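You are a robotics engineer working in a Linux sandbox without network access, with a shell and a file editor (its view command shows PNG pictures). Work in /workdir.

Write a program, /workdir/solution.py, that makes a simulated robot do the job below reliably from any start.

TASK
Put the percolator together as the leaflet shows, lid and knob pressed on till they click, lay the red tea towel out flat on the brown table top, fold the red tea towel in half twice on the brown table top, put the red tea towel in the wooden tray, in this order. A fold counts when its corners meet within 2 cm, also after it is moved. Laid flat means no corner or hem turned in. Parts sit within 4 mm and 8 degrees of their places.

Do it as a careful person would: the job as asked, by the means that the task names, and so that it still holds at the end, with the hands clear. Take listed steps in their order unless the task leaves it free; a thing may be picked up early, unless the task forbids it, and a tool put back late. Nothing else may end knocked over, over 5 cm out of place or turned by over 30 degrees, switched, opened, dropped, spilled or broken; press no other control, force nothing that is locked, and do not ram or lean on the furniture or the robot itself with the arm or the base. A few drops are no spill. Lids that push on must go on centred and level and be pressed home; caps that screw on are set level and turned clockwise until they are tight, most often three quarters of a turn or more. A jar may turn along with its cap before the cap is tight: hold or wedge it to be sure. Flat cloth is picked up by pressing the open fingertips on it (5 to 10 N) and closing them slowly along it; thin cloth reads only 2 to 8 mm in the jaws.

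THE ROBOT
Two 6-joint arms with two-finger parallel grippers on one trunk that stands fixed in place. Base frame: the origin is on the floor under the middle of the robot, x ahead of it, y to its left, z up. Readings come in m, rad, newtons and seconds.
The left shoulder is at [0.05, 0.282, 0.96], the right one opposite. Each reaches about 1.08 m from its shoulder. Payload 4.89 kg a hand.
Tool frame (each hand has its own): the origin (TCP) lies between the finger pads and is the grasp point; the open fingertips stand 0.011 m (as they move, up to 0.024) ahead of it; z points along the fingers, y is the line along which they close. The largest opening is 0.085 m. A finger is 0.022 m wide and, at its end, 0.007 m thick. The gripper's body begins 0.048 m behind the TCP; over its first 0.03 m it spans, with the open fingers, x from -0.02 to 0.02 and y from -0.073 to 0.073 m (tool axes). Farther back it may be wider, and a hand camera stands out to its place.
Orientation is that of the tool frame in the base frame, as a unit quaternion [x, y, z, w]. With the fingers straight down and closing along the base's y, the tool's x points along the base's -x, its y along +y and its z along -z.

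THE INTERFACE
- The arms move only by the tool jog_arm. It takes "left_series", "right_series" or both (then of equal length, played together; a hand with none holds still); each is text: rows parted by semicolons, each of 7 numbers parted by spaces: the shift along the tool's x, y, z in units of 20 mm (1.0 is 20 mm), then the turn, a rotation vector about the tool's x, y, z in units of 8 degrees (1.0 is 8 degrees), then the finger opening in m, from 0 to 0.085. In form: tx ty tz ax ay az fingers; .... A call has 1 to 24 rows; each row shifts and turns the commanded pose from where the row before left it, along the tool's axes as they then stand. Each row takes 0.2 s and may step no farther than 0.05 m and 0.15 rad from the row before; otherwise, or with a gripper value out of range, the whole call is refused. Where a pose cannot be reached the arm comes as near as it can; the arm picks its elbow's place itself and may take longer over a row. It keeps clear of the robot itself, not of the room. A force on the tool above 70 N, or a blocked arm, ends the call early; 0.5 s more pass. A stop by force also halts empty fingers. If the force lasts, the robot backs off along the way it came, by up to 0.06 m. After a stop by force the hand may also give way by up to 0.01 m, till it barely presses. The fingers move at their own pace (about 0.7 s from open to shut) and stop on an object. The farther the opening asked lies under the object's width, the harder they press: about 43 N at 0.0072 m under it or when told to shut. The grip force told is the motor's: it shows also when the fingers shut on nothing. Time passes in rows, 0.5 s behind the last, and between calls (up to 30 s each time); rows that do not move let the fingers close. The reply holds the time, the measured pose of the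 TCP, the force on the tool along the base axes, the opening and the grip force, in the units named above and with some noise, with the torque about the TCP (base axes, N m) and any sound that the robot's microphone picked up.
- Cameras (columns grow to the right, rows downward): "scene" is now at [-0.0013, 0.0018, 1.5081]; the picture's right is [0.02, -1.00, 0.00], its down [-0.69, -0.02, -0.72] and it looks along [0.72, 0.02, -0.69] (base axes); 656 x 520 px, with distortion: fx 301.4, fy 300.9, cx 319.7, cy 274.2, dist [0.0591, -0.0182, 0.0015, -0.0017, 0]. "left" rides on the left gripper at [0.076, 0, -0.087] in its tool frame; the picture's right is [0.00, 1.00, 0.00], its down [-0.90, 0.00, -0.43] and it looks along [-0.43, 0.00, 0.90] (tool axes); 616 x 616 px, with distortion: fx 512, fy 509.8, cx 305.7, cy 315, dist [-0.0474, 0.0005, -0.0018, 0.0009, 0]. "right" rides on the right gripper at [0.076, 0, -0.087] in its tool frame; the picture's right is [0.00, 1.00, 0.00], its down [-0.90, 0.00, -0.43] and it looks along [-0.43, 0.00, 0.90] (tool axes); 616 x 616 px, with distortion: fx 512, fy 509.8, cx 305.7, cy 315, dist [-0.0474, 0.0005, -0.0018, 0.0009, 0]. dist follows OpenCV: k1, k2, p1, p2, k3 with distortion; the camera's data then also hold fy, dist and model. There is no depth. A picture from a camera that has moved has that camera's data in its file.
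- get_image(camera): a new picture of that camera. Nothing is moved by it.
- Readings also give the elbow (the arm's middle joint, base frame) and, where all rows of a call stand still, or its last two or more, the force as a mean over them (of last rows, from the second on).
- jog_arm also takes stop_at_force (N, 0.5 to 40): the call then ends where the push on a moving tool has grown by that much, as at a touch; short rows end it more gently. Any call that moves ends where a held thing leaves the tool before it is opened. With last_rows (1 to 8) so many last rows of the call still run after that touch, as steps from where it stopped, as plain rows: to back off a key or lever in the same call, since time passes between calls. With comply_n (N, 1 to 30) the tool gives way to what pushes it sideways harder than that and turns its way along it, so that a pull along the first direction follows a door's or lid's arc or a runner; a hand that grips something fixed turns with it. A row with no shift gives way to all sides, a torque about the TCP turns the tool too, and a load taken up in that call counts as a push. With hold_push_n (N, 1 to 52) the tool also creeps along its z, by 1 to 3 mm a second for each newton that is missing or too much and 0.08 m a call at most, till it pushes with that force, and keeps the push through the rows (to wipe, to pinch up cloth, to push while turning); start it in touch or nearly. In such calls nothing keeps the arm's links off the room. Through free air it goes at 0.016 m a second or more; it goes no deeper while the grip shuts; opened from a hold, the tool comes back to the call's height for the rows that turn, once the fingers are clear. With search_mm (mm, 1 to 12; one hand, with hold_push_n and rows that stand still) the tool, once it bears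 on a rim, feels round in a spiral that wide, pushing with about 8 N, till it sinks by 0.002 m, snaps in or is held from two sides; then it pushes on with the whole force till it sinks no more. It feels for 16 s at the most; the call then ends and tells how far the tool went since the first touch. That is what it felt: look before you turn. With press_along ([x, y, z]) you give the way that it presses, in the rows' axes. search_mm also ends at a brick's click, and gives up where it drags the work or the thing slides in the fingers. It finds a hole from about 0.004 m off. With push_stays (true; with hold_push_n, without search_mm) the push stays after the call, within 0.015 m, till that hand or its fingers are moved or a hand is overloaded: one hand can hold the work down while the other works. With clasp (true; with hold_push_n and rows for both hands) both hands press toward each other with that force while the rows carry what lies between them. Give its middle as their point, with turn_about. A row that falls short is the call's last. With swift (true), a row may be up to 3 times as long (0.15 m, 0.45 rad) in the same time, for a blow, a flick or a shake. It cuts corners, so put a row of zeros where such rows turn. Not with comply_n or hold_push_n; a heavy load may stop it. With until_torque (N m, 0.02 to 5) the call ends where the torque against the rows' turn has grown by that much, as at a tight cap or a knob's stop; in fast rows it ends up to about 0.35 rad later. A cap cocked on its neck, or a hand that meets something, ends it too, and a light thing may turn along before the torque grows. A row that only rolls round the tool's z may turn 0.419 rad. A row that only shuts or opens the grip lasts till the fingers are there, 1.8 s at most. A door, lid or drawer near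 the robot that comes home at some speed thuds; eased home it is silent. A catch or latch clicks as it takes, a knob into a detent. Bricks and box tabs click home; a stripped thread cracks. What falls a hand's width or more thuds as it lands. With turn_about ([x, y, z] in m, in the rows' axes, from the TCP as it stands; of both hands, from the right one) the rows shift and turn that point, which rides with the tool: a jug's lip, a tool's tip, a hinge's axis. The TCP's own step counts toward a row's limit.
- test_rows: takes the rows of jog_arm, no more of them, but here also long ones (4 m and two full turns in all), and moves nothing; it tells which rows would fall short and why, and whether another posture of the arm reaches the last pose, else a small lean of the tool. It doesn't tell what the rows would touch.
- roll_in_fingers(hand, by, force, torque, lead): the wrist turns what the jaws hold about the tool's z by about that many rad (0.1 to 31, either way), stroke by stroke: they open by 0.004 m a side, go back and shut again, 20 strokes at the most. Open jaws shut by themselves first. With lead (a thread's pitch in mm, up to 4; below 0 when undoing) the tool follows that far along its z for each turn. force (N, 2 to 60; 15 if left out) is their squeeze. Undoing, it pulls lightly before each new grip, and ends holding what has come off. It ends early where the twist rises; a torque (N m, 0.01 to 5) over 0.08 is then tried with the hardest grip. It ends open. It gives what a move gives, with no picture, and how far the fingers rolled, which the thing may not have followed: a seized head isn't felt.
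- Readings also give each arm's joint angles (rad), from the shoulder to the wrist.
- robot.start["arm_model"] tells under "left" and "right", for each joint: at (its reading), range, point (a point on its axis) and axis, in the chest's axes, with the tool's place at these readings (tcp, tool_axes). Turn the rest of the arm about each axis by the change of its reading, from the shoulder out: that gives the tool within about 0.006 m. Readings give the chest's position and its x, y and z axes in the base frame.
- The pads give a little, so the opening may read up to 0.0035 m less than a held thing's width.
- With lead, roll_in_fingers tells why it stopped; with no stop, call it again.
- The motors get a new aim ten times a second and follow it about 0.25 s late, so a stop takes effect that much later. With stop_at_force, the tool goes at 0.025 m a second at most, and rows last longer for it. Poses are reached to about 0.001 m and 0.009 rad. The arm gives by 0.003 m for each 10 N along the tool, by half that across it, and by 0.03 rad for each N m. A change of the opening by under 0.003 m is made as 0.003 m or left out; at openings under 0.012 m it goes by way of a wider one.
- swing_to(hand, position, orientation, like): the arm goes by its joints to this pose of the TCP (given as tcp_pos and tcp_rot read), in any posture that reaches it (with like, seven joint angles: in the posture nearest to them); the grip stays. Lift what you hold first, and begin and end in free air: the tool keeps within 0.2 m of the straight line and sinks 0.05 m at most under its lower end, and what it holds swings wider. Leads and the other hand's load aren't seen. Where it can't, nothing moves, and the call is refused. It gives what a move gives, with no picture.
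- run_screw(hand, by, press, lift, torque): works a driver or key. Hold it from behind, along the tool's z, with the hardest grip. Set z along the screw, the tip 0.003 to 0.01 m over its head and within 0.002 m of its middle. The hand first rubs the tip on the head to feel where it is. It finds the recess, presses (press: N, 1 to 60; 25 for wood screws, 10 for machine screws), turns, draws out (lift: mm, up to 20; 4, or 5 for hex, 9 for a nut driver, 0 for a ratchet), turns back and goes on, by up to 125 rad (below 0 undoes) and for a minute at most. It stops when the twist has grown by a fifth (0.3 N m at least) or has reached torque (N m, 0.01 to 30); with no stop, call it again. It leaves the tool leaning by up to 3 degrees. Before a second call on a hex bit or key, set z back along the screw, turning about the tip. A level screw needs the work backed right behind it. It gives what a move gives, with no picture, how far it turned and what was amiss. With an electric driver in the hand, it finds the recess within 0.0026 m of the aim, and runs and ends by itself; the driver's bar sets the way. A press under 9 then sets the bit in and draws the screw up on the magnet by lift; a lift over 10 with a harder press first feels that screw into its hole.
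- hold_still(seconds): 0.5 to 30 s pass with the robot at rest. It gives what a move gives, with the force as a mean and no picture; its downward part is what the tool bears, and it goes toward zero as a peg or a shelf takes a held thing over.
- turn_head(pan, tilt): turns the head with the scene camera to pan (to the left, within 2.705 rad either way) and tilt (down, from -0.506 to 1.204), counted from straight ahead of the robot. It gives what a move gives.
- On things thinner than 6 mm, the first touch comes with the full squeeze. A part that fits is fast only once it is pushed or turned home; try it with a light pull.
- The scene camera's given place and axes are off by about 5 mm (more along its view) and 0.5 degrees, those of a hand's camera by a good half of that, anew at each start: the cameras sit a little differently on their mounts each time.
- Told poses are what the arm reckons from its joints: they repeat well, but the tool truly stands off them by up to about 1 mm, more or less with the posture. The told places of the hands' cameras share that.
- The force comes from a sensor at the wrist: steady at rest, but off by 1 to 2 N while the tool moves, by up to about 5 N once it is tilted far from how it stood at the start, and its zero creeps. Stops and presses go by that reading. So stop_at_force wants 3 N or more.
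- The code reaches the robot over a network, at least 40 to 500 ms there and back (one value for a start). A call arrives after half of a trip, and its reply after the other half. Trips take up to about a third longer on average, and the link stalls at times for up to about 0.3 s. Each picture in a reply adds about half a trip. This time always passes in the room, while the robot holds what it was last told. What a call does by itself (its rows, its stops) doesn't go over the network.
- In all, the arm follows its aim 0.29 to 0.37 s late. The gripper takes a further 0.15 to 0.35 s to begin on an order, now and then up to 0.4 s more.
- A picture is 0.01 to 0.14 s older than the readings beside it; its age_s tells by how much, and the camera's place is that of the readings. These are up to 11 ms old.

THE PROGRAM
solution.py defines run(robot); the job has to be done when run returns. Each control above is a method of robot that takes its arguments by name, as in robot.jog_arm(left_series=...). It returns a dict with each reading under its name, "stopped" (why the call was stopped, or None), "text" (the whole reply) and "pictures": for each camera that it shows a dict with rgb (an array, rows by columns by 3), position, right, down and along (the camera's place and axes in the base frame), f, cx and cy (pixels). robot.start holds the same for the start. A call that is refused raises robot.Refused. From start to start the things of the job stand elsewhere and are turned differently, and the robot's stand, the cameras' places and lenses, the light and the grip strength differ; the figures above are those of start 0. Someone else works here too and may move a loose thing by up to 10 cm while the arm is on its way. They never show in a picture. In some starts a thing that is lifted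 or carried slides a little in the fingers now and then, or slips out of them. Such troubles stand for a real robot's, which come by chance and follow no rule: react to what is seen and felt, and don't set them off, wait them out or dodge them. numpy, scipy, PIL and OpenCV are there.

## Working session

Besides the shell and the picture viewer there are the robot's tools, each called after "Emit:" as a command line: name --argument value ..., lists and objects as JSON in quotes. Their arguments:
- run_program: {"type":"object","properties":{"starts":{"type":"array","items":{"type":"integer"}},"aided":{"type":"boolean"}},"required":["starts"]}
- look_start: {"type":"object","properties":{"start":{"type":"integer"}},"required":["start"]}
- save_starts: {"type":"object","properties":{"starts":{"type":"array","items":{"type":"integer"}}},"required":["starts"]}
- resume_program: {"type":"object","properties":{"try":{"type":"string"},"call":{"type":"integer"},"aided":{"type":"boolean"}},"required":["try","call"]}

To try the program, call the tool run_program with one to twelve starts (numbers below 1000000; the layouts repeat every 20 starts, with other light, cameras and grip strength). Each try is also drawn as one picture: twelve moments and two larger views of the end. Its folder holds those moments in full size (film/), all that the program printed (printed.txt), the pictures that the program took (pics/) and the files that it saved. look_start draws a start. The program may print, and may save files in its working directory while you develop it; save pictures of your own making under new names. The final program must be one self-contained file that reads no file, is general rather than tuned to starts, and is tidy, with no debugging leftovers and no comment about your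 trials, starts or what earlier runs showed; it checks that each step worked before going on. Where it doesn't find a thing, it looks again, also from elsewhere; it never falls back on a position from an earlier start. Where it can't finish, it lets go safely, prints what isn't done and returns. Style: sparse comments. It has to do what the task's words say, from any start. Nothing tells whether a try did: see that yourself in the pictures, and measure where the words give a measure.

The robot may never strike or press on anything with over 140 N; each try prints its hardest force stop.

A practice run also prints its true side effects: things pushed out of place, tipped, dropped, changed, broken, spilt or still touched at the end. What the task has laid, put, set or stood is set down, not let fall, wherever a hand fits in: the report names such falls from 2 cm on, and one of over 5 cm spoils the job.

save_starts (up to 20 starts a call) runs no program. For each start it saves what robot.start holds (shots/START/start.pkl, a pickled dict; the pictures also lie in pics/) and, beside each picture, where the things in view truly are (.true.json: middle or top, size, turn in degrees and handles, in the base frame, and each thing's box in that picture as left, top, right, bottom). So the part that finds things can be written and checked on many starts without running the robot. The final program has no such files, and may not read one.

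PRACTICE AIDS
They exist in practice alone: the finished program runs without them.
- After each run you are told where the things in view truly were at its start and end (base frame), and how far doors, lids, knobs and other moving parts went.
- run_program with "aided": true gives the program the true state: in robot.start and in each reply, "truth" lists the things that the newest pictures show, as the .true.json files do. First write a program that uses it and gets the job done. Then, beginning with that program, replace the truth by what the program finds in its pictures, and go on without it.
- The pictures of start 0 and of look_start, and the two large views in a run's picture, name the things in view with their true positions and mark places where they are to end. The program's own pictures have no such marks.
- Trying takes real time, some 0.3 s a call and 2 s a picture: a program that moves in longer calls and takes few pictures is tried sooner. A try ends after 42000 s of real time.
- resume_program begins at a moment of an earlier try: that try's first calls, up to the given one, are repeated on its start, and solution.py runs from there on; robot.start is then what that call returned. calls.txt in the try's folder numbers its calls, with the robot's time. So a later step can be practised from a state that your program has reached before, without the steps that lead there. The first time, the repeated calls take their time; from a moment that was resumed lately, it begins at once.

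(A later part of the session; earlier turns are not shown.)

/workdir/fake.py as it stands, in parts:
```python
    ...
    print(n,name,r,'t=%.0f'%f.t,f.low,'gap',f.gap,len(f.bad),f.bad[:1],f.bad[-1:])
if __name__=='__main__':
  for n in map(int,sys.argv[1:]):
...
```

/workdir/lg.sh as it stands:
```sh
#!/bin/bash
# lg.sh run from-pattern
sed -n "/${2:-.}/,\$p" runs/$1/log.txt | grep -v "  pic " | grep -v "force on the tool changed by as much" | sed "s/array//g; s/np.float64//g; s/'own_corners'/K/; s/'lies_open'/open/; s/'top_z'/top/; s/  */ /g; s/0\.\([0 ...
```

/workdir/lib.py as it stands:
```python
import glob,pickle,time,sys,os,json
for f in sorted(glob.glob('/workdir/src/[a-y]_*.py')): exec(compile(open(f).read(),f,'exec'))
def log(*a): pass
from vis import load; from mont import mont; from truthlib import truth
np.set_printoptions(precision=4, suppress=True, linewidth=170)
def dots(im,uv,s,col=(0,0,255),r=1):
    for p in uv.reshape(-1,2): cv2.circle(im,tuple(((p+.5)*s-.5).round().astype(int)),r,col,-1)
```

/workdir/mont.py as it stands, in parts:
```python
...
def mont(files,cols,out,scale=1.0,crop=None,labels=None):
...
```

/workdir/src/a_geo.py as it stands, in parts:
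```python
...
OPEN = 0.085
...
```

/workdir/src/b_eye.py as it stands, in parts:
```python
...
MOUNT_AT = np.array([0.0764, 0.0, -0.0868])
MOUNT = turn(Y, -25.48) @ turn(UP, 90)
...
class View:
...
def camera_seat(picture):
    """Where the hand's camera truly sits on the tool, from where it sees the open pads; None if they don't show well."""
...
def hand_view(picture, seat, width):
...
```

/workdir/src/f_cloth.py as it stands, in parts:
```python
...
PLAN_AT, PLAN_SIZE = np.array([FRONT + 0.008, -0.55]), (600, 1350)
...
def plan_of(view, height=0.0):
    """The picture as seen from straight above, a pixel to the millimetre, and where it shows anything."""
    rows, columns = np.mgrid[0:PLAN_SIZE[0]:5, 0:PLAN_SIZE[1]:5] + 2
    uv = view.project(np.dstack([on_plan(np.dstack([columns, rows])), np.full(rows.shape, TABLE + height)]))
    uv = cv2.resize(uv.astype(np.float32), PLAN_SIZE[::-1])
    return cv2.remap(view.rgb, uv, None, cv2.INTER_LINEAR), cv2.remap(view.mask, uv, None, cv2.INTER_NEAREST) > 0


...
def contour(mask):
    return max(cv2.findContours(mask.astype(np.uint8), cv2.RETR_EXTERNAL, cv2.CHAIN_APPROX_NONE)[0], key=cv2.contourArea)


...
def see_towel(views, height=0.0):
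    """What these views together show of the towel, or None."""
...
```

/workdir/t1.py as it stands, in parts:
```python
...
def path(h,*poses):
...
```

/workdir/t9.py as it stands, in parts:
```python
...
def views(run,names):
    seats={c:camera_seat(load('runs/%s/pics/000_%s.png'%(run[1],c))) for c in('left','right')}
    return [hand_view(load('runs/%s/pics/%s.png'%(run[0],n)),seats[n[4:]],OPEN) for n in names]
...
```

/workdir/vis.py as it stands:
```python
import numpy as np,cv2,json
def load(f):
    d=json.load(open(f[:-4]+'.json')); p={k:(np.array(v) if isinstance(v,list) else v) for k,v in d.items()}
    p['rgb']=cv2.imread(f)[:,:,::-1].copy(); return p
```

Emit:
run_program --starts '[100,101,102,103,104,105,106,107,108,109,110,111]' --aided true

```text
start 100: the program ran to its end; ended at 472 s after 241 calls; force stops 0; side effects: perc towel is still touched; picture: runs/033_start100/film.png
truly, at the start (base frame, m): percolator pot middle [0.918, -0.2, 0.802], turned 0.0 degrees; pump stem middle [0.712, -0.254, 0.798], turned -54.0 degrees; grounds basket middle [0.946, -0.402, 0.759], turned -149.0 degrees; spreader disc middle [0.659, -0.014, 0.747], turned -9.0 degrees; percolator lid middle [0.713, -0.374, 0.754], turned 22.0 degrees; lid knob middle [0.924, -0.32, 0.753], turned 26.0 degrees; red tea towel middle [0.885, 0.067, 0.759], its own corners [[0.805, 0.096, 0.741], [0.902, 0.114, 0.743], [1.059, 0.069, 0.741], [0.885, -0.024, 0.741]], 28% lying open; brown table top top [0.91, 0.1, 0.74], turned -90.0 degrees; wooden tray inside top [0.839, 0.455, 0.744], turned -89.0 degrees
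truly, at the end (base frame, m): percolator pot middle [0.853, -0.461, 0.802], turned 1.0 degrees; red tea towel middle [0.8, 0.0, 0.742], its own corners [[0.706, 0.209, 0.74], [0.876, 0.201, 0.754], [0.873, -0.208, 0.751], [0.702, -0.198, 0.741]], 79% lying open; brown table top top [0.91, 0.1, 0.74], turned -90.0 degrees; wooden tray middle [0.839, 0.455, 0.755], turned -89.0 degrees; leaflet middle [1.114, -0.34, 0.873], turned -90.0 degrees
CAP

start 101: the program ran to its end; ended at 472 s after 269 calls; force stops 0; side effects: perc towel is still touched; picture: runs/033_start101/film.png
truly, at the start (base frame, m): percolator pot middle [0.89, -0.154, 0.802], turned 15.0 degrees; pump stem middle [0.679, -0.368, 0.798], turned 80.0 degrees; grounds basket middle [0.731, -0.15, 0.759], turned -109.0 degrees; spreader disc middle [0.725, -0.057, 0.747], turned 97.0 degrees; percolator lid middle [0.926, -0.351, 0.754], turned 108.0 degrees; lid knob middle [0.683, -0.253, 0.753], turned 30.0 degrees; red tea towel middle [0.915, 0.123, 0.758], its own corners [[0.814, 0.126, 0.741], [0.916, 0.17, 0.741], [1.091, 0.172, 0.741], [0.908, 0.026, 0.741]], 29% lying open; brown table top top [0.91, 0.1, 0.74], turned -90.0 degrees; wooden tray inside top [0.926, 0.482, 0.744], turned -87.0 degrees
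truly, at the end (base frame, m): percolator pot middle [0.851, -0.461, 0.802], turned 15.0 degrees; percolator lid middle [0.848, -0.462, 0.873], turned 121.0 degrees; lid knob middle [0.848, -0.462, 0.89], turned 33.0 degrees; red tea towel middle [0.789, -0.073, 0.749], its own corners [[0.785, 0.125, 0.741], [0.752, 0.087, 0.746], [0.718, -0.165, 0.741], [0.721, -0.214, 0.741]], 37% lying open
CAP

start 102: the program ran to its end; ended at 473 s after 231 calls; force stops 0; side effects: perc towel is still touched; picture: runs/033_start102/film.png
truly, at the start (base frame, m): percolator pot middle [0.853, -0.156, 0.802], turned 73.0 degrees; pump stem middle [0.789, -0.314, 0.798], turned -2.0 degrees; grounds basket middle [0.666, -0.345, 0.759], turned -71.0 degrees; spreader disc middle [0.729, -0.121, 0.747], turned 3.0 degrees; percolator lid middle [0.767, -0.409, 0.754], turned 93.0 degrees; lid knob middle [0.695, -0.249, 0.753], turned 179.0 degrees; red tea towel middle [0.868, 0.134, 0.762], its own corners [[0.782, 0.153, 0.741], [0.883, 0.175, 0.741], [1.019, 0.17, 0.742], [0.856, 0.062, 0.741]], 21% lying open; wooden tray inside top [0.845, 0.449, 0.744], turned -118.0 degrees
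truly, at the end (base frame, m): red tea towel middle [0.872, -0.029, 0.753], its own corners [[0.72, 0.076, 0.742], [0.875, 0.193, 0.746], [0.883, -0.204, 0.761], [0.891, -0.204, 0.744]], 38% lying open; brown table top top [0.91, 0.1, 0.74], turned -90.0 degrees; leaflet middle [1.114, -0.295, 0.873], turned -88.0 degrees; wooden tray middle [0.845, 0.449, 0.755], turned -118.0 degrees
CAP

start 103: the program ran to its end; ended at 67 s after 38 calls; force stops 0; side effects: none; picture: runs/033_start103/film.png
truly, at the start (base frame, m): percolator pot middle [0.928, -0.189, 0.802], turned -78.0 degrees; pump stem middle [0.8, -0.069, 0.798], turned -72.0 degrees; grounds basket middle [0.894, -0.329, 0.759], turned -173.0 degrees; spreader disc middle [0.698, -0.061, 0.747], turned -41.0 degrees; percolator lid middle [0.686, -0.38, 0.754], turned -41.0 degrees; lid knob middle [0.809, -0.163, 0.753], turned -136.0 degrees; red tea towel middle [0.848, 0.129, 0.758], its own corners [[0.765, 0.14, 0.741], [0.853, 0.179, 0.741], [0.994, 0.188, 0.741], [0.893, 0.044, 0.741]], 29% lying open; wooden tray inside top [0.886, 0.357, 0.744], turned -92.0 degrees
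truly, at the end (base frame, m): percolator pot middle [0.927, -0.189, 0.802], turned -78.0 degrees; pump stem middle [0.926, -0.186, 0.802], turned -81.0 degrees; grounds basket middle [0.894, -0.329, 0.759], turned -173.0 degrees; spreader disc middle [0.698, -0.061, 0.747], turned -41.0 degrees; percolator lid middle [0.686, -0.38, 0.754], turned -41.0 degrees; lid knob middle [0.809, -0.163, 0.753], turned -136.0 degrees; red tea towel middle [0.848, 0.129, 0.758], its own corners [[0.765, 0.14, 0.741], [0.853, 0.179, 0.741], [0.994, 0.188, 0.741], [0.893, 0.044, 0.741]], 29% lying open; brown table top top [0.91, 0.1, 0.74], turned -90.0 degrees; wooden tray inside top [0.886, 0.357, 0.744], turned -92.0 degrees; leaflet middle [1.115, -0.338, 0.873], turned -88.0 degrees
Stopped: the pump stem was not found standing on the table. Not done: the percolator is put together; the towel lies folded in the tray; the percolator is back in its place.

start 104: the program ran to its end; ended at 472 s after 265 calls; force stops 0; side effects: perc towel is still touched; picture: runs/033_start104/film.png
truly, at the start (base frame, m): percolator pot middle [0.918, -0.2, 0.802], turned 0.0 degrees; pump stem middle [0.782, -0.187, 0.798], turned 70.0 degrees; grounds basket middle [0.681, -0.153, 0.759], turned -124.0 degrees; spreader disc middle [0.783, -0.071, 0.747], turned 100.0 degrees; percolator lid middle [0.924, -0.329, 0.754], turned -103.0 degrees; lid knob middle [0.689, -0.059, 0.753], turned 56.0 degrees; red tea towel middle [0.903, 0.127, 0.761], its own corners [[0.816, 0.131, 0.741], [0.91, 0.17, 0.743], [1.046, 0.158, 0.741], [0.904, 0.023, 0.742]], 24% lying open; brown table top top [0.91, 0.1, 0.74], turned -90.0 degrees; wooden tray inside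 top [0.914, 0.404, 0.744], turned -111.0 degrees
truly, at the end (base frame, m): red tea towel middle [0.866, -0.016, 0.75], its own corners [[0.787, -0.202, 0.741], [0.825, -0.154, 0.751], [0.744, 0.135, 0.741], [0.874, 0.199, 0.742]], 40% lying open; brown table top top [0.91, 0.1, 0.74], turned -90.0 degrees; wooden tray inside top [0.914, 0.404, 0.744], turned -111.0 degrees; wooden tray middle [0.914, 0.404, 0.755], turned -111.0 degrees; leaflet middle [1.117, -0.319, 0.873], turned -90.0 degrees
CAP

start 105: the program ran to its end; ended at 473 s after 259 calls; force stops 0; side effects: perc towel is still touched; picture: runs/033_start105/film.png
truly, at the start (base frame, m): percolator pot middle [0.889, -0.167, 0.802], turned 92.0 degrees; pump stem middle [0.784, -0.289, 0.798], turned 32.0 degrees; grounds basket middle [0.84, -0.382, 0.759], turned 159.0 degrees; spreader disc middle [0.778, -0.124, 0.747], turned -76.0 degrees; percolator lid middle [0.657, -0.331, 0.754], turned -34.0 degrees; lid knob middle [0.963, -0.406, 0.753], turned -41.0 degrees; red tea towel middle [0.813, 0.149, 0.758], its own corners [[0.742, 0.189, 0.741], [0.839, 0.172, 0.741], [0.982, 0.119, 0.741], [0.779, 0.081, 0.741]], 25% lying open; wooden tray inside top [0.859, 0.425, 0.744], turned -59.0 degrees
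truly, at the end (base frame, m): percolator pot middle [0.85, -0.458, 0.802], turned 92.0 degrees; percolator lid middle [0.85, -0.46, 0.873], turned -27.0 degrees; lid knob middle [0.85, -0.46, 0.89], turned -26.0 degrees; red tea towel middle [0.659, 0.004, 1.002], its own corners [[0.641, -0.238, 1.025], [0.665, -0.114, 0.837], [0.627, 0.237, 1.028], [0.664, 0.151, 1.044]], 20% lying open; brown table top top [0.91, 0.1, 0.74], turned -90.0 degrees; wooden tray inside top [0.859, 0.425, 0.744], turned -59.0 degrees; wooden tray middle [0.859, 0.425, 0.755], turned -59.0 degrees
CAP

start 106: the program ran to its end; ended at 471 s after 268 calls; force stops 0; side effects: none; picture: runs/033_start106/film.png
truly, at the start (base frame, m): percolator pot middle [0.79, -0.192, 0.802], turned 5.0 degrees; pump stem middle [0.778, -0.055, 0.798], turned -148.0 degrees; grounds basket middle [0.897, -0.382, 0.759], turned 63.0 degrees; spreader disc middle [0.669, -0.301, 0.747], turned -172.0 degrees; percolator lid middle [0.733, -0.409, 0.754], turned -102.0 degrees; lid knob middle [0.655, 0.018, 0.753], turned -44.0 degrees; red tea towel middle [0.869, 0.138, 0.758], its own corners [[0.775, 0.124, 0.745], [0.861, 0.192, 0.749], [1.008, 0.216, 0.741], [0.884, 0.088, 0.748]], 27% lying open; brown table top top [0.91, 0.1, 0.74], turned -90.0 degrees; wooden tray inside top [0.938, 0.494, 0.744], turned -115.0 degrees
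truly, at the end (base frame, m): percolator pot middle [0.791, -0.46, 0.802], turned 5.0 degrees; percolator lid middle [0.789, -0.46, 0.873], turned -85.0 degrees; lid knob middle [0.789, -0.46, 0.89], turned -62.0 degrees; red tea towel middle [0.7, -0.095, 0.749], its own corners [[0.637, -0.034, 0.741], [0.588, -0.084, 0.741], [0.71, 0.044, 0.743], [0.695, 0.022, 0.744]], 30% lying open; brown table top top [0.91, 0.1, 0.74], turned -90.0 degrees
CAP

start 107: the program ran to its end; ended at 473 s after 252 calls; force stops 0; side effects: perc towel is still touched; picture: runs/033_start107/film.png
truly, at the start (base frame, m): percolator pot middle [0.893, -0.164, 0.802], turned 98.0 degrees; pump stem middle [0.794, -0.404, 0.798], turned -3.0 degrees; grounds basket middle [0.752, -0.066, 0.759], turned 169.0 degrees; spreader disc middle [0.877, -0.39, 0.747], turned 159.0 degrees; percolator lid middle [0.752, -0.27, 0.754], turned 13.0 degrees; lid knob middle [0.764, -0.153, 0.753], turned 72.0 degrees; red tea towel middle [0.856, 0.155, 0.757], its own corners [[0.768, 0.169, 0.741], [0.867, 0.187, 0.742], [1.019, 0.205, 0.741], [0.848, 0.041, 0.741]], 29% lying open; brown table top top [0.91, 0.1, 0.74], turned -90.0 degrees; wooden tray inside top [0.851, 0.428, 0.744], turned -120.0 degrees
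truly, at the end (base frame, m): red tea towel middle [0.805, 0.007, 0.742], its own corners [[0.875, -0.204, 0.749], [0.677, -0.184, 0.752], [0.717, 0.218, 0.741], [0.887, 0.201, 0.743]], 83% lying open; brown table top top [0.91, 0.1, 0.74], turned -90.0 degrees; wooden tray middle [0.851, 0.428, 0.755], turned -120.0 degrees; leaflet middle [1.071, -0.324, 0.873], turned -90.0 degrees
CAP

start 108: the program ran to its end; ended at 470 s after 276 calls; force stops 0; side effects: none; picture: runs/033_start108/film.png
truly, at the start (base frame, m): percolator pot middle [0.866, -0.246, 0.802], turned -1.0 degrees; pump stem middle [0.714, -0.256, 0.798], turned -77.0 degrees; grounds basket middle [0.877, -0.37, 0.759], turned -123.0 degrees; spreader disc middle [0.79, -0.059, 0.747], turned 1.0 degrees; percolator lid middle [0.699, -0.406, 0.754], turned 78.0 degrees; lid knob middle [0.887, -0.125, 0.753], turned -153.0 degrees; red tea towel middle [0.833, 0.127, 0.758], its own corners [[0.733, 0.104, 0.741], [0.827, 0.166, 0.742], [0.99, 0.211, 0.741], [0.86, 0.016, 0.741]], 31% lying open; wooden tray inside top [0.937, 0.469, 0.744], turned -72.0 degrees
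truly, at the end (base frame, m): percolator pot middle [0.851, -0.459, 0.802], turned -1.0 degrees; percolator lid middle [0.849, -0.459, 0.873], turned 89.0 degrees; lid knob middle [0.849, -0.459, 0.89], turned -99.0 degrees; red tea towel middle [0.671, -0.047, 0.743], its own corners [[0.579, 0.084, 0.73], [0.574, -0.125, 0.751], [0.594, -0.06, 0.739], [0.582, 0.08, 0.726]], 41% lying open; brown table top top [0.91, 0.1, 0.74], turned -90.0 degrees; wooden tray inside top [0.937, 0.469, 0.744], turned -72.0 degrees
CAP

start 109: the program ran to its end; ended at 472 s after 247 calls; force stops 0; side effects: none; picture: runs/033_start109/film.png
truly, at the start (base frame, m): percolator pot middle [0.875, -0.143, 0.802], turned 93.0 degrees; pump stem middle [0.672, -0.382, 0.798], turned 155.0 degrees; grounds basket middle [0.832, -0.284, 0.759], turned -178.0 degrees; spreader disc middle [0.722, -0.273, 0.747], turned -79.0 degrees; percolator lid middle [0.872, -0.426, 0.754], turned -130.0 degrees; lid knob middle [0.746, -0.072, 0.753], turned 176.0 degrees; red tea towel middle [0.894, 0.124, 0.76], its own corners [[0.819, 0.128, 0.741], [0.908, 0.166, 0.742], [1.039, 0.19, 0.741], [0.897, 0.03, 0.741]], 25% lying open; brown table top top [0.91, 0.1, 0.74], turned -90.0 degrees; wooden tray inside top [0.867, 0.333, 0.744], turned -89.0 degrees; wooden tray middle [0.867, 0.333, 0.755], turned -89.0 degrees
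truly, at the end (base frame, m): percolator pot middle [0.851, -0.457, 0.802], turned 93.0 degrees; percolator lid middle [0.851, -0.46, 0.873], turned -116.0 degrees; lid knob middle [0.851, -0.46, 0.89], turned 167.0 degrees; red tea towel middle [0.698, -0.068, 0.749], its own corners [[0.599, -0.05, 0.742], [0.625, -0.006, 0.757], [0.642, 0.078, 0.741], [0.665, -0.088, 0.741]], 32% lying open; brown table top top [0.91, 0.1, 0.74], turned -90.0 degrees; wooden tray inside top [0.867, 0.333, 0.744], turned -89.0 degrees
CAP

start 110: the program ran to its end; ended at 472 s after 252 calls; force stops 0; side effects: none; picture: runs/033_start110/film.png
truly, at the start (base frame, m): percolator pot middle [0.887, -0.207, 0.802], turned -3.0 degrees; pump stem middle [0.816, -0.076, 0.798], turned 41.0 degrees; grounds basket middle [0.921, -0.438, 0.759], turned 163.0 degrees; spreader disc middle [0.681, -0.078, 0.747], turned -161.0 degrees; percolator lid middle [0.679, -0.288, 0.754], turned -84.0 degrees; lid knob middle [0.66, -0.195, 0.753], turned -176.0 degrees; red tea towel middle [0.923, 0.129, 0.759], its own corners [[0.844, 0.139, 0.741], [0.94, 0.171, 0.741], [1.074, 0.174, 0.741], [0.934, -0.001, 0.741]], 27% lying open; brown table top top [0.91, 0.1, 0.74], turned -90.0 degrees; wooden tray inside top [0.936, 0.412, 0.744], turned -119.0 degrees; wooden tray middle [0.936, 0.412, 0.755], turned -119.0 degrees
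truly, at the end (base frame, m): percolator pot middle [0.853, -0.459, 0.802], turned -3.0 degrees; percolator lid middle [0.851, -0.459, 0.873], turned -81.0 degrees; lid knob middle [0.851, -0.459, 0.89], turned 177.0 degrees; red tea towel middle [0.668, -0.025, 0.739], its own corners [[0.579, 0.115, 0.723], [0.582, -0.16, 0.722], [0.58, -0.166, 0.722], [0.567, 0.101, 0.727]], 48% lying open; brown table top top [0.91, 0.1, 0.74], turned -90.0 degrees; wooden tray inside top [0.936, 0.412, 0.744], turned -119.0 degrees
CAP

start 111: the program ran to its end; ended at 53 s after 28 calls; force stops 0; side effects: none; picture: runs/033_start111/film.png
truly, at the start (base frame, m): percolator pot middle [0.921, -0.179, 0.802], turned -97.0 degrees; pump stem middle [0.909, -0.452, 0.798], turned 116.0 degrees; grounds basket middle [0.693, -0.081, 0.759], turned 110.0 degrees; spreader disc middle [0.773, -0.213, 0.747], turned 10.0 degrees; percolator lid middle [0.697, -0.339, 0.754], turned 51.0 degrees; lid knob middle [0.869, -0.349, 0.753], turned -65.0 degrees; red tea towel middle [0.848, 0.126, 0.759], its own corners [[0.757, 0.124, 0.742], [0.832, 0.183, 0.741], [0.994, 0.192, 0.741], [0.831, 0.051, 0.742]], 27% lying open; brown table top top [0.91, 0.1, 0.74], turned -90.0 degrees; wooden tray inside top [0.825, 0.487, 0.744], turned -70.0 degrees; wooden tray middle [0.825, 0.487, 0.755], turned -70.0 degrees
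truly, at the end (base frame, m): percolator pot middle [0.921, -0.179, 0.802], turned -97.0 degrees; pump stem middle [0.987, -0.448, 0.778], turned 96.0 degrees; grounds basket middle [0.693, -0.081, 0.759], turned 110.0 degrees; spreader disc middle [0.773, -0.213, 0.747], turned 10.0 degrees; percolator lid middle [0.697, -0.339, 0.754], turned 51.0 degrees; lid knob middle [0.869, -0.349, 0.753], turned -65.0 degrees; red tea towel middle [0.848, 0.126, 0.759], its own corners [[0.757, 0.124, 0.742], [0.832, 0.183, 0.741], [0.994, 0.192, 0.741], [0.831, 0.051, 0.742]], 27% lying open; brown table top top [0.91, 0.1, 0.74], turned -90.0 degrees; wooden tray inside top [0.825, 0.487, 0.744], turned -70.0 degrees; wooden tray middle [0.825, 0.487, 0.755], turned -70.0 degrees; leaflet middle [1.112, -0.335, 0.873], turned -88.0 degrees
Stopped: the pump stem was not found standing on the table. Not done: the percolator is put together; the towel lies folded in the tray; the percolator is back in its place.
```

```bash
cd /workdir; for s in 103 111; do echo "#### $s"; ./lg.sh 033_start$s . 200 | grep -v "locate.* None" ; done
```

```text
#### 103
 13.6 == pump stem
 16.9 locate pump stem 0.02 [ .799 -.070 .740] 0.68
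 21.2 down [-.634 .396 -.248] [0.2 0.2 0.2]
 25.9 held [-.123 .814 -.135] [ .563 -.057 -.097] 0.64
 25.9 locate pot .012 [ .927 -.187 .739] 0.97
 29.1 !! 16 ['stopped in row 8 (right hand): the held thing left the tool; the commanded pose is now the measured one']
 31.7 in [ .471 .280 27.3732] [-0.6 0.3 2.1]
#### 111
 3.0 == pump stem
 8.6 locate pump stem 0.02 [ .909 -.453 .740] 0.77
 13.1 down [-.817 -.097 .369] [ 0.1 -0.2 -0.1]
 16.8 !! 8 ['stopped in row 6 (right hand): the held thing left the tool; the commanded pose is now the measured one']
```

```bash
cd /workdir; for s in 100 101 102 104 105 106 107 108 109 110; do echo "#### $s"; ./lg.sh 033_start$s STATE 400 | grep -E "STATE|==|AGAIN|taut|covered|flat\?|folded\?|edge\?|!!" | cut -c1-150 | sed 's/Oblong(centre=//; s/along=//'; done
```

```text
#### 100
169.6 STATE [.849, -.461, 0.74] 180
179.0 flat? no ([.901, .040]), ([-.932, .362]), length=(.278), width=(.167)) .626
214.2 flat? no ([.776, .083]), ([-.098, .995]), length=(.338), width=(.164)) .787
214.2 == first [.844 .233]
256.1 == second [ .810 -.225] .429 .429
295.4 taut .449 [ 0.3 -3.6 0.2] [-0.7 4.3 0.4]
300.1 covered .559
310.2 == second [.721 .128] .363 .414
343.4 taut .381 [-0.7 -2.3 -0.4] [-1.2 3.3 -0.3]
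347.9 covered .804
357.9 == second [ .687 -.167] .404 .404
396.2 taut .442 [-0.1 -3.3 -0.5] [-0.9 4. -0.1]
400.8 covered .264
410.7 == second [.737 .148] .375 .416
444.1 taut .378 [ 0.1 -1.6 -0.5] [-0.5 2.6 -0.3]
448.6 covered .983
459.7 flat? no ([ .797 , -.000]), ([.008, 1. ]), length=(.422), width=(.223)) .957
459.7 == pair [0.69 .209] [ 0.69 -.202] True
#### 101
140.3 STATE [.849, -.461, 0.74] 28
148.5 flat? no ([.948, .101]), ([-.998, .053]), length=(.293), width=(.157)) .663
180.6 flat? no ([.790, .122]), ([-.120, .992]), length=(.283), width=(.138)) .732
180.6 == first [ .758 -.024]
216.1 == second [.749 .069] .317 .317
249.6 taut .434 [ 0.2 -2.7 0.6] [-0.2 2.4 -0.7]
253.9 covered .338
262.5 == second [ .708 -.061] .309 .428
291.9 taut .364 [ 0.4 -2.5 0.6] [ 0.6 1.9 -0.3]
296.2 covered .135
304.8 == second [.843 .193] .376 .392
326.6 !! 190 ['left hand out of reach, approached as far as the arm can: row 2 (row 2: joint 3 at its end (1 is at the shoulder); short by .023 m and 
326.6 AGAIN the way was blocked
335.7 == second [ .932 -.184] .371 .380
365.6 taut .363 [ 0.2 -2.3 -0.2] [ 0.1 1. -0.6]
369.9 covered .076
378.5 == second [.869 .185] .369 .386
396.7 !! 227 ['left hand out of reach, approached as far as the arm can: row 15 (row 15: joint 3 at its end (1 is at the shoulder); short by .001 m an
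398.3 !! 228 ['left hand out of reach, approached as far as the arm can: row 1 (row 1: joint 3 at its end (1 is at the shoulder); short by .007 m and 
400.2 !! 229 ['left hand out of reach, approached as far as the arm can: row 5 (row 5: joint 3 at its end (1 is at the shoulder); short by 0.0 m and 0
403.5 !! 233 ['left hand out of reach, approached as far as the arm can: row 2 (row 2: joint 3 at its end (1 is at the shoulder); short by .022 m and 
403.5 AGAIN the way was blocked
417.2 !! 243 ['left hand out of reach, approached as far as the arm can: row 3 (row 3: joint 3 at its end (1 is at the shoulder); short by .008 m and 
421.1 flat? no ([ .866, -.002 ]), ([.109, .994 ]), length=(.415), width=(.150)) .636
457.2 flat? no ([ .801, -.073]), ([.053, .998]), length=(.402), width=(.152)) .685
457.2 == first [.736 .131]
#### 102
163.3 STATE [.850, -.459, 0.74] 256
172.9 flat? no ([.879, .126 ]), ([-.970, 0.24 ]), length=(.254), width=(.134)) .648
172.9 == first [.764 .198]
214.9 == second [ .786 -.122] .325 .325
255.5 taut .403 [ 0.4 -2.7 -0.6] [-0.4 2.6 -0.2]
260.2 covered .071
270.5 == second [.725 .185] .413 .413
309.2 taut .449 [-0.3 -3.7 -0.2] [ 0.1 3.5 -0.8]
313.8 covered .509
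324.1 == second [ .703 -.097] .345 .438
356.9 taut .364 [ 0.4 -0.7 -0.5] [ 0.5 1.1 -0.4]
361.5 covered .101
371.8 == second [.749 .021] .236 .376
415.5 taut .449 [ 0.3 -3.8 0. ] [0.2 3.7 0.1]
420.1 covered .284
430.5 == second [ .767 -.149] .366 .426
464.7 taut .373 [ 0. -3. 0.] [-0.6 1.7 -0.4]
469.2 covered .146
#### 104
154.3 STATE [.850, -.459, 0.74] 320
162.6 flat? no ([.912, .102 ]), ([-.988, .150]), length=(.258), width=(.158)) .608
162.6 == first [.904 .022]
208.3 flat? no ([.767, .003 ]), ([.470, .882]), length=(.382), width=(.276)) .758
208.3 == first [.738 .234]
249.3 == second [ .709 -.114] .316 .316
280.8 taut .337 [ 0.6 -3.9 -0.2] [ 0. 2.5 -0.6]
285.2 covered .923
294.7 flat? no ([.804, .000]), ([-.014, .999]), length=(.377), width=(.243)) .838
294.7 == first [ .929 -.184 ]
333.1 == second [.867 .157] .425 .425
368.5 taut .449 [-0.2 -4.3 -0.1] [ 0.5 3.7 -0.7]
372.8 covered .494
391.8 flat? no ([ .817, -.007]), ([-.035, .999]), length=(.458), width=(.207)) .603
391.8 == first [.709 .100]
428.3 == second [ .857 -.124 ] .343 .346
462.9 taut .391 [ 0.4 -5. -0.5] [ 0.1 3.7 -0.3]
467.4 covered .104
#### 105
158.4 STATE [.851, -.459, 0.74] 274
166.8 flat? no ([.832, .136]), ([-.856 , .516]), length=(.273), width=(.148)) .646
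166.8 == first [.982 .119]
213.1 flat? no ([.772, .005]), ([0., 1.]), length=(.448), width=(.128)) .645
247.8 flat? no ([.765, .008 ]), ([.246, .969]), length=(.457), width=(.161)) .743
247.8 == pair [.812 .232] [ .722 -.217] False
285.4 taut .447 [ 0.4 -3.9 -0.2] [0.3 2.9 0.4]
289.9 covered .371
299.1 == second [.787 .155] .365 .402
330.1 taut .371 [-0.3 -3.6 -0.2] [0.2 2.5 0.7]
334.6 covered .165
343.9 == second [ .715 -.049] .283 .375
373.1 taut .297 [-0.4 -2.7 -0.1] [0.3 1.7 0.8]
378.2 covered .608
397.7 flat? no ([.799, .037]), ([.031, .999]), length=(.419), width=(.242)) .633
397.7 == first [ .670 -0.15 ]
436.8 == second [.768 .124] .376 .376
472.6 taut .431 [ 0.5 -4.2 0.2] [0.1 3.3 0.6]
#### 106
143.3 STATE [.789, -.459, 0.74] 184
151.5 flat? no ([.894, .133]), ([.984 , .178]), length=(.282), width=(.141)) .751
151.5 == first [1.0174 .228]
190.6 == second [ .825 -.239] .446 .446
226.1 taut .448 [ 0.5 -3. -0.2] [ 0.3 3.9 -0.4]
230.5 covered .588
249.5 flat? no ([ .775, -.028]), ([-.230, .973]), length=(.454), width=(.192)) .577
249.5 == first [ .693 -.106 ]
286.3 == second [.750 .093] .342 .397
318.2 taut .376 [-0.4 -2.4 -0.3] [0.4 2.4 0. ]
322.6 covered 1.0
331.8 flat? ([ .801, -.007]), ([-.019, .999]), length=(.419), width=(.248)) .965 [.414 .241 .416 .245] [.007 .002 .001 .004] [94, 
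368.5 folded? [-2.3956 6.2569] .966
368.5 edge? [ .626 -.025] .037
383.9 edge? [ .563 -.024] -.081
459.1 folded? [ 4.388 89.2401] .715
459.1 AGAIN (whole) the fold is not true
467.3 flat? no ([ .709, -.101]), ([.707, .707]), length=(.214), width=(.214)) .713
467.3 == first [.714 .045]
#### 107
169.2 STATE [.849, -.457, 0.74] 276
178.5 flat? no ([.873, .130]), ([-.992, .120]), length=(.273), width=(.183)) .624
178.5 == first [.846 .041]
217.6 == second [ 0.69 -.115] .321 .387
248.9 taut .319 [ 0.3 -2.5 0.3] [ 0. 2.4 -0.5]
253.5 covered .482
278.6 flat? no ([ .814, -.002]), ([.034, .999]), length=(.369), width=(.208)) .642
278.6 == first [ .829 -.178]
317.6 == second [.686 0.07 ] .325 .325
348.5 taut .299 [-0.1 -3.1 0.3] [ 0. 3.1 -0.9]
353.1 covered .820
362.9 == second [ .726 -.198] .378 .378
399.2 taut .422 [-0.2 -3.8 0.3] [ 0. 4.3 -0.4]
403.7 covered .209
413.4 == second [.716 .127] .365 .443
445.6 taut .370 [-0.1 -2.4 0.6] [-0.2 2.4 -0.7]
450.4 covered .921
460.9 flat? ([.797, .007]), ([.049, .998]), length=(.420), width=(.244)) .900 [.406 .225 .413 .229] [.013 .009 .001 .018] [90, 82,
460.9 == pair [.699 .219] [ .679 -.186 ] True
#### 108
133.4 STATE [.849, -.459, 0.74] 178
141.7 flat? no ([.863, .104]), ([.987, .157]), length=(.294), width=(.172)) .660
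141.7 == first [.861 .016]
177.3 == second [ .855 -.169] .385 .385
212.0 taut .421 [ 0. -1.9 0.4] [-0.1 3.5 -0.3]
216.3 covered .524
225.0 == second [.711 .036] .287 .403
254.3 taut .326 [ 0.4 -2.3 -0.2] [ 0.3 2.6 -0.5]
258.6 covered .976
267.6 flat? no ([ .797, -.001]), ([.146, .989]), length=(.399), width=(.276)) .877
267.6 == pair [.695 .213] [ .694 -.189] False
299.8 taut .357 [ 0.3 -2.3 0.9] [-0.1 2.3 -0.4]
304.1 covered .845
312.7 == second [.705 .180] .396 .396
344.9 taut .411 [-0.1 -3.2 -0.6] [-0.1 3.5 -0.8]
349.2 covered .407
357.9 == second [ .715 -.137] .372 .402
387.0 taut .376 [-0.6 -3. -0.7] [ 0. 3.1 -0.4]
391.3 covered .961
400.3 flat? ([ .806, -.001]), ([0., 1.]), length=(.421), width=(.243)) .931 [.412 .225 .420 .242] [.018 .000 .002 .008] [95, 86, 9
447.0 folded? [-4.6479 1.7522] .940
447.0 edge? [ .626 -.032] 3.7500643723400695
462.0 edge? [ .567 -.031] -1.2661779454589805
#### 109
173.9 STATE [.850, -.459, 0.74] 272
183.7 flat? no ([.910, .110]), ([-.999, .010]), length=(.251), width=(.161)) .654
183.7 == first [.895 .029]
225.2 == second [ .657 -.102] .297 .351
257.1 taut .274 [ 0.3 -3.8 -0.7] [-0.7 2.9 -0.5]
261.8 covered .967
273.2 flat? no ([ .796 , -.004]), ([-.011, .999]), length=(.346), width=(.236)) .867
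273.2 == pair [.709 .168] [ .686 -.178 ] True
309.1 taut .305 [ 1. -1.5 -1.7] [-1.1 0.3 -0.6]
329.9 flat? ([ .784, -.003]), ([.006, 1. ]), length=(.351), width=(.287)) .944 [.348 .278 .330 .274] [.002 .016 .014 .001] [94, 10
373.7 folded? [-7.488 14.5399] .980
373.7 edge? [ .607 -.030] -.125
391.1 edge? [ .565 -.030] -.005
456.7 !! 241 ["left hand out of reach, approached as far as the arm can: row 1 (row 1: the arm can't take that pose from this posture; short by 0.0 m 
#### 110
161.0 STATE [.850, -.459, 0.74] 176
170.0 flat? no ([.930, .100]), ([-.980, .197]), length=(.256), width=(.193)) .571
170.0 == first [ .932 -.000]
209.4 == second [.654 .093] .353 .388
241.6 taut .334 [-0.1 -2.6 -0.4] [-0.3 4.1 0.6]
246.4 covered .915
256.2 == second [ .732 -.180] .375 .375
293.2 taut .441 [-0.4 -2.9 -0.1] [-0.1 4.4 -0.4]
297.7 covered .443
307.6 == second [.714 .092] .332 .410
338.4 taut .338 [ 0.1 -2.2 0.1] [-0.3 3.2 0.2]
342.9 covered .987
353.5 flat? no ([ .799, -.004]), ([-.039, .999]), length=(.417), width=(.239)) .850
353.5 == pair [.683 .199] [ .727 -.210] True
390.0 taut .376 [ 0.4 -2.6 0.7] [-0.2 4.6 0.1]
410.6 flat? ([ .772, -.009]), ([.008, 1. ]), length=(.430), width=(.271)) .949 [.420 .272 .406 .257] [.001 .024 .007 .012] [87, 97
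454.6 folded? [11.4885 .592] .951
454.6 edge? [ .629 -.021] -.556
```

```bash
cd /workdir; cat > sv.py <<'EOF'
# sv.py RUN [t0 t1]: plan views of every survey (and scene pictures), with true corners (numbers) and found tips
exec(open('lib.py').read())
import re
run='runs/'+sys.argv[1]; t0,t1=(float(sys.argv[2]),float(sys.argv[3])) if len(sys.argv)>3 else (0,1e9)
seats={c:camera_seat(load(run+'/pics/000_%s.png'%c)) for c in('left','right')}
def pics_of(run):
    fs=sorted(glob.glob(run+'/pics/*.png'),key=lambda f:int(os.path.basename(f).split('_')[0])); return [f for f in fs if not os.path.basename(f).startswith('000')]
L=open(run+'/log.txt').read().split('\n')
calls={}
for l in open(run+'/calls.txt'):
    pass
fs=pics_of(run)
EOF
head -5 runs/033_start100/calls.txt; grep -n "get_image" runs/033_start100/calls.txt | head; grep " pic " runs/033_start100/log.txt | head; ls runs/033_start100/pics | grep png | head -14; cat runs/033_start100/pics/00[1-9]*right.json | head -c 1200; ls runs/033_start100 runs/033_start100/film
```

```text
1 2.6 s jog_arm
2 2.9 s get_image
3 7.0 s jog_arm
4 7.3 s get_image
5 10.3 s jog_arm
2:2 2.9 s get_image
4:4 7.3 s get_image
6:6 10.6 s get_image
8:8 13.3 s get_image
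10:10 16.8 s get_image
15:15 25.7 s get_image
22:22 37.3 s get_image
24:24 40.9 s get_image
29:29 49.6 s get_image
35:35 61.1 s get_image
  2.6   pic 2 right
  7.0   pic 4 right
 10.3   pic 6 right
 13.0   pic 8 right
 16.5   pic 10 right
 25.4   pic 15 right
 37.0   pic 22 right
 40.6   pic 24 right
 49.3   pic 29 right
 60.8   pic 35 right
000_left.png
000_right.png
000_scene.png
002_right.png
005_right.png
007_right.png
010_right.png
012_right.png
019_right.png
027_right.png
030_right.png
036_right.png
044_right.png
047_right.png
{"position": [0.6229, -0.3009, 1.1369], "right": [-0.0007, 1.0, -0.0], "down": [0.9026, 0.0006, 0.4304], "along": [0.4304, 0.0003, -0.9026], "f": 512.0, "cx": 305.7, "cy": 315.0, "fy": 509.8, "dist": [-0.0474, 0.0005, -0.0018, 0.0009, 0], "model": "radial", "age_s": 0.038}{"position": [0.7394, -0.3002, 1.122], "right": [-0.0007, 1.0, -0.0025], "down": [0.8145, 0.002, 0.5802], "along": [0.5802, -0.0016, -0.8145], "f": 512.0, "cx": 305.7, "cy": 315.0, "fy": 509.8, "dist": [-0.0474, 0.0005, -0.0018, 0.0009, 0], "model": "radial", "age_s": 0.016}{"position": [0.7283, -0.0502, 1.1236], "right": [-0.0006, 1.0, -0.0021], "down": [0.8142, 0.0017, 0.5805], "along": [0.5805, -0.0014, -0.8142], "f": 512.0, "cx": 305.7, "cy": 315.0, "fy": 509.8, "dist": [-0.0474, 0.0005, -0.0018, 0.0009, 0], "model": "radial", "age_s": 0.042}runs/033_start100:
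calls.txt
film
film.png
log.txt
pics
printed.txt
solution.py

runs/033_start100/film:
00_0s.png
01_25s.png
02_58s.png
03_82s.png
04_107s.png
05_135s.png
06_184s.png
07_225s.png
08_277s.png
09_337s.png
10_401s.png
11_472s.png
```

```bash
cd /workdir; cat > sv.py <<'EOF'
# sv.py RUN [t0 t1] [all]: plan views of every survey and the scene pictures, with true corners (numbers) and found tips
exec(open('lib.py').read())
import re
def events(run):
    run='runs/'+run
    fs=[f for f in sorted(glob.glob(run+'/pics/*.png'),key=lambda f:int(os.path.basename(f).split('_')[0])) if not os.path.basename(f).startswith('000')]
    out=[];recent=[]
    for l in open(run+'/log.txt'):
        if l[5:].startswith('   pic '): recent.append(fs.pop(0)); continue
        m=re.match(r'\s*([\d.]+) (\S+)',l)
        if not m: continue
        k=re.search(r"'own_corners': (\[\[.*?\]\])",l)
        out.append(dict(t=float(m.group(1)),what=m.group(2),pics=recent,K=k and np.array(eval(k.group(1))),line=l)); recent=[]
    return out
_seats={}
def view_of(run,f,width=OPEN):
    c=f.split('_')[-1][:-4]
    if c=='scene': return View(load(f))
    if (run,c) not in _seats:
        g='runs/%s/pics/000_%s.png'%(run,c)
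        if not os.path.exists(g) or camera_seat(load(g)) is None: g=sorted(glob.glob('runs/*_start%s/pics/000_%s.png'%(run.split('start')[-1],c)))[0]
        _seats[run,c]=camera_seat(load(g)) or (MOUNT_AT,MOUNT)
    return hand_view(load(f),_seats[run,c],width)
def plan_pic(views,K=None,sight=None):
    im=np.zeros(PLAN_SIZE+(3,),np.uint8)
    for v in views:
        rgb,sh=plan_of(v); im[sh]=rgb[sh]
    im=np.ascontiguousarray(im[::-1,::-1,::-1])
    px=lambda p:(int(PLAN_SIZE[1]-1-(p[1]-PLAN_AT[1])*1000),int(PLAN_SIZE[0]-1-(p[0]-PLAN_AT[0])*1000))
    if sight:
        cv2.drawContours(im,[contour(np.ascontiguousarray(sight.mask[::-1,::-1]))],0,(255,255,0),1)
        for t in sight.tips:
            if t.score>-0.7: cv2.circle(im,px(t.at),7,(0,255,0) if t.score>-0.1 else (0,160,255),2); cv2.putText(im,'%.1f'%t.score,tuple(np.add(px(t.at),(-15,25))),0,0.6,(0,255,0),2)
    if K is not None:
        for i,k in enumerate(K): cv2.circle(im,px(k),3,(255,0,0),-1); cv2.putText(im,str(i),tuple(np.add(px(k),(6,-6))),0,0.8,(255,80,0),2)
    return im[120:,480:1100]
if __name__=='__main__':
    run=sys.argv[1]; t0,t1=(float(sys.argv[2]),float(sys.argv[3])) if len(sys.argv)>3 else (0,1e9); ims=[];labels=[]
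    for e in events(run):
        if not t0<=e['t']<=t1 or not e['pics']: continue
        if e['what']=='sight':
            fs=e['pics'][-2:]; fs=fs if len({f.split('_')[-1] for f in fs})==len(fs) else fs[-1:]
            vs=[view_of(run,f) for f in fs if 'scene' not in f]; ims.append(plan_pic(vs,e['K'],see_towel(vs))); labels.append('%.0f sight'%e['t'])
        elif e['what'] in('hung','covered'):
            ims.append(cv2.resize(cv2.imread(e['pics'][-1])[40:340,130:518],(620,480))); labels.append('%.0f %s'%(e['t'],e['what']))
        elif len(sys.argv)>4:
            for f in e['pics']: ims.append(cv2.resize(cv2.imread(f),(620,620))[70:550]); labels.append('%.0f %s %s'%(e['t'],e['what'],f.split('_')[-1][0]))
    cols=5 if len(ims)>12 else 4 if len(ims)>6 else 3
    mont(ims,cols,'v/a.png',1600/cols/620,labels=labels)
EOF
python3 sv.py 033_start100
```

```text
(no output)
```

View /workdir/v/a.png

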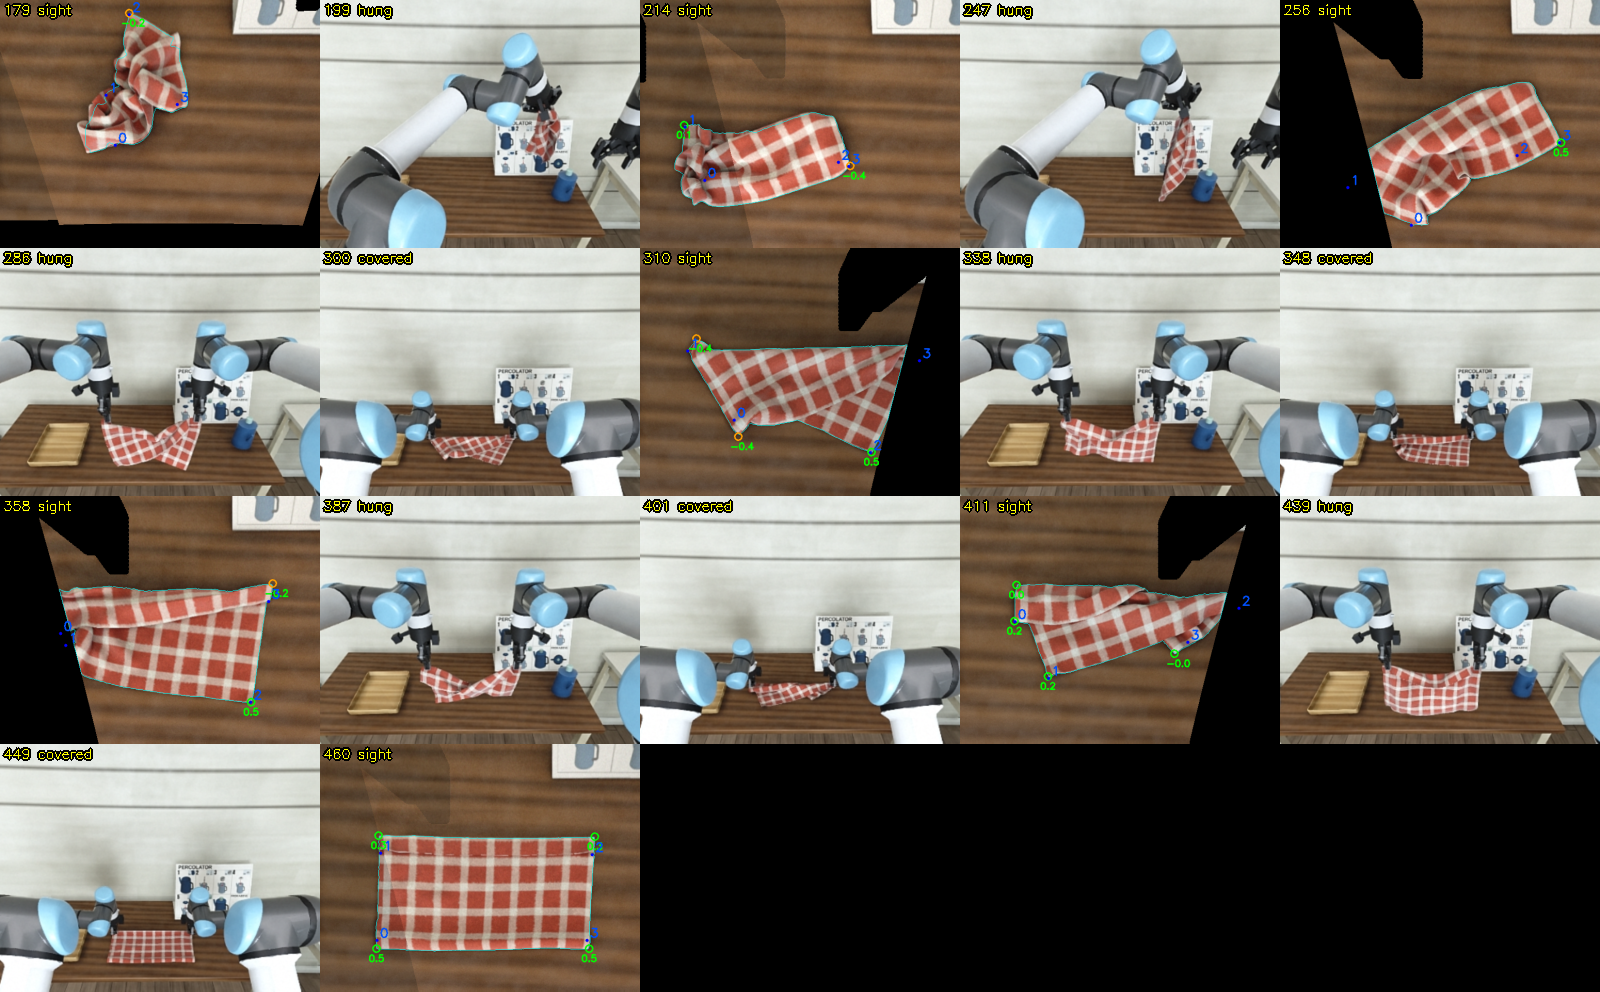

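```bash
cd /workdir; python3 sv.py 033_start101; cp v/a.png v/b.png; python3 sv.py 033_start102
```

```text
(no output)
```

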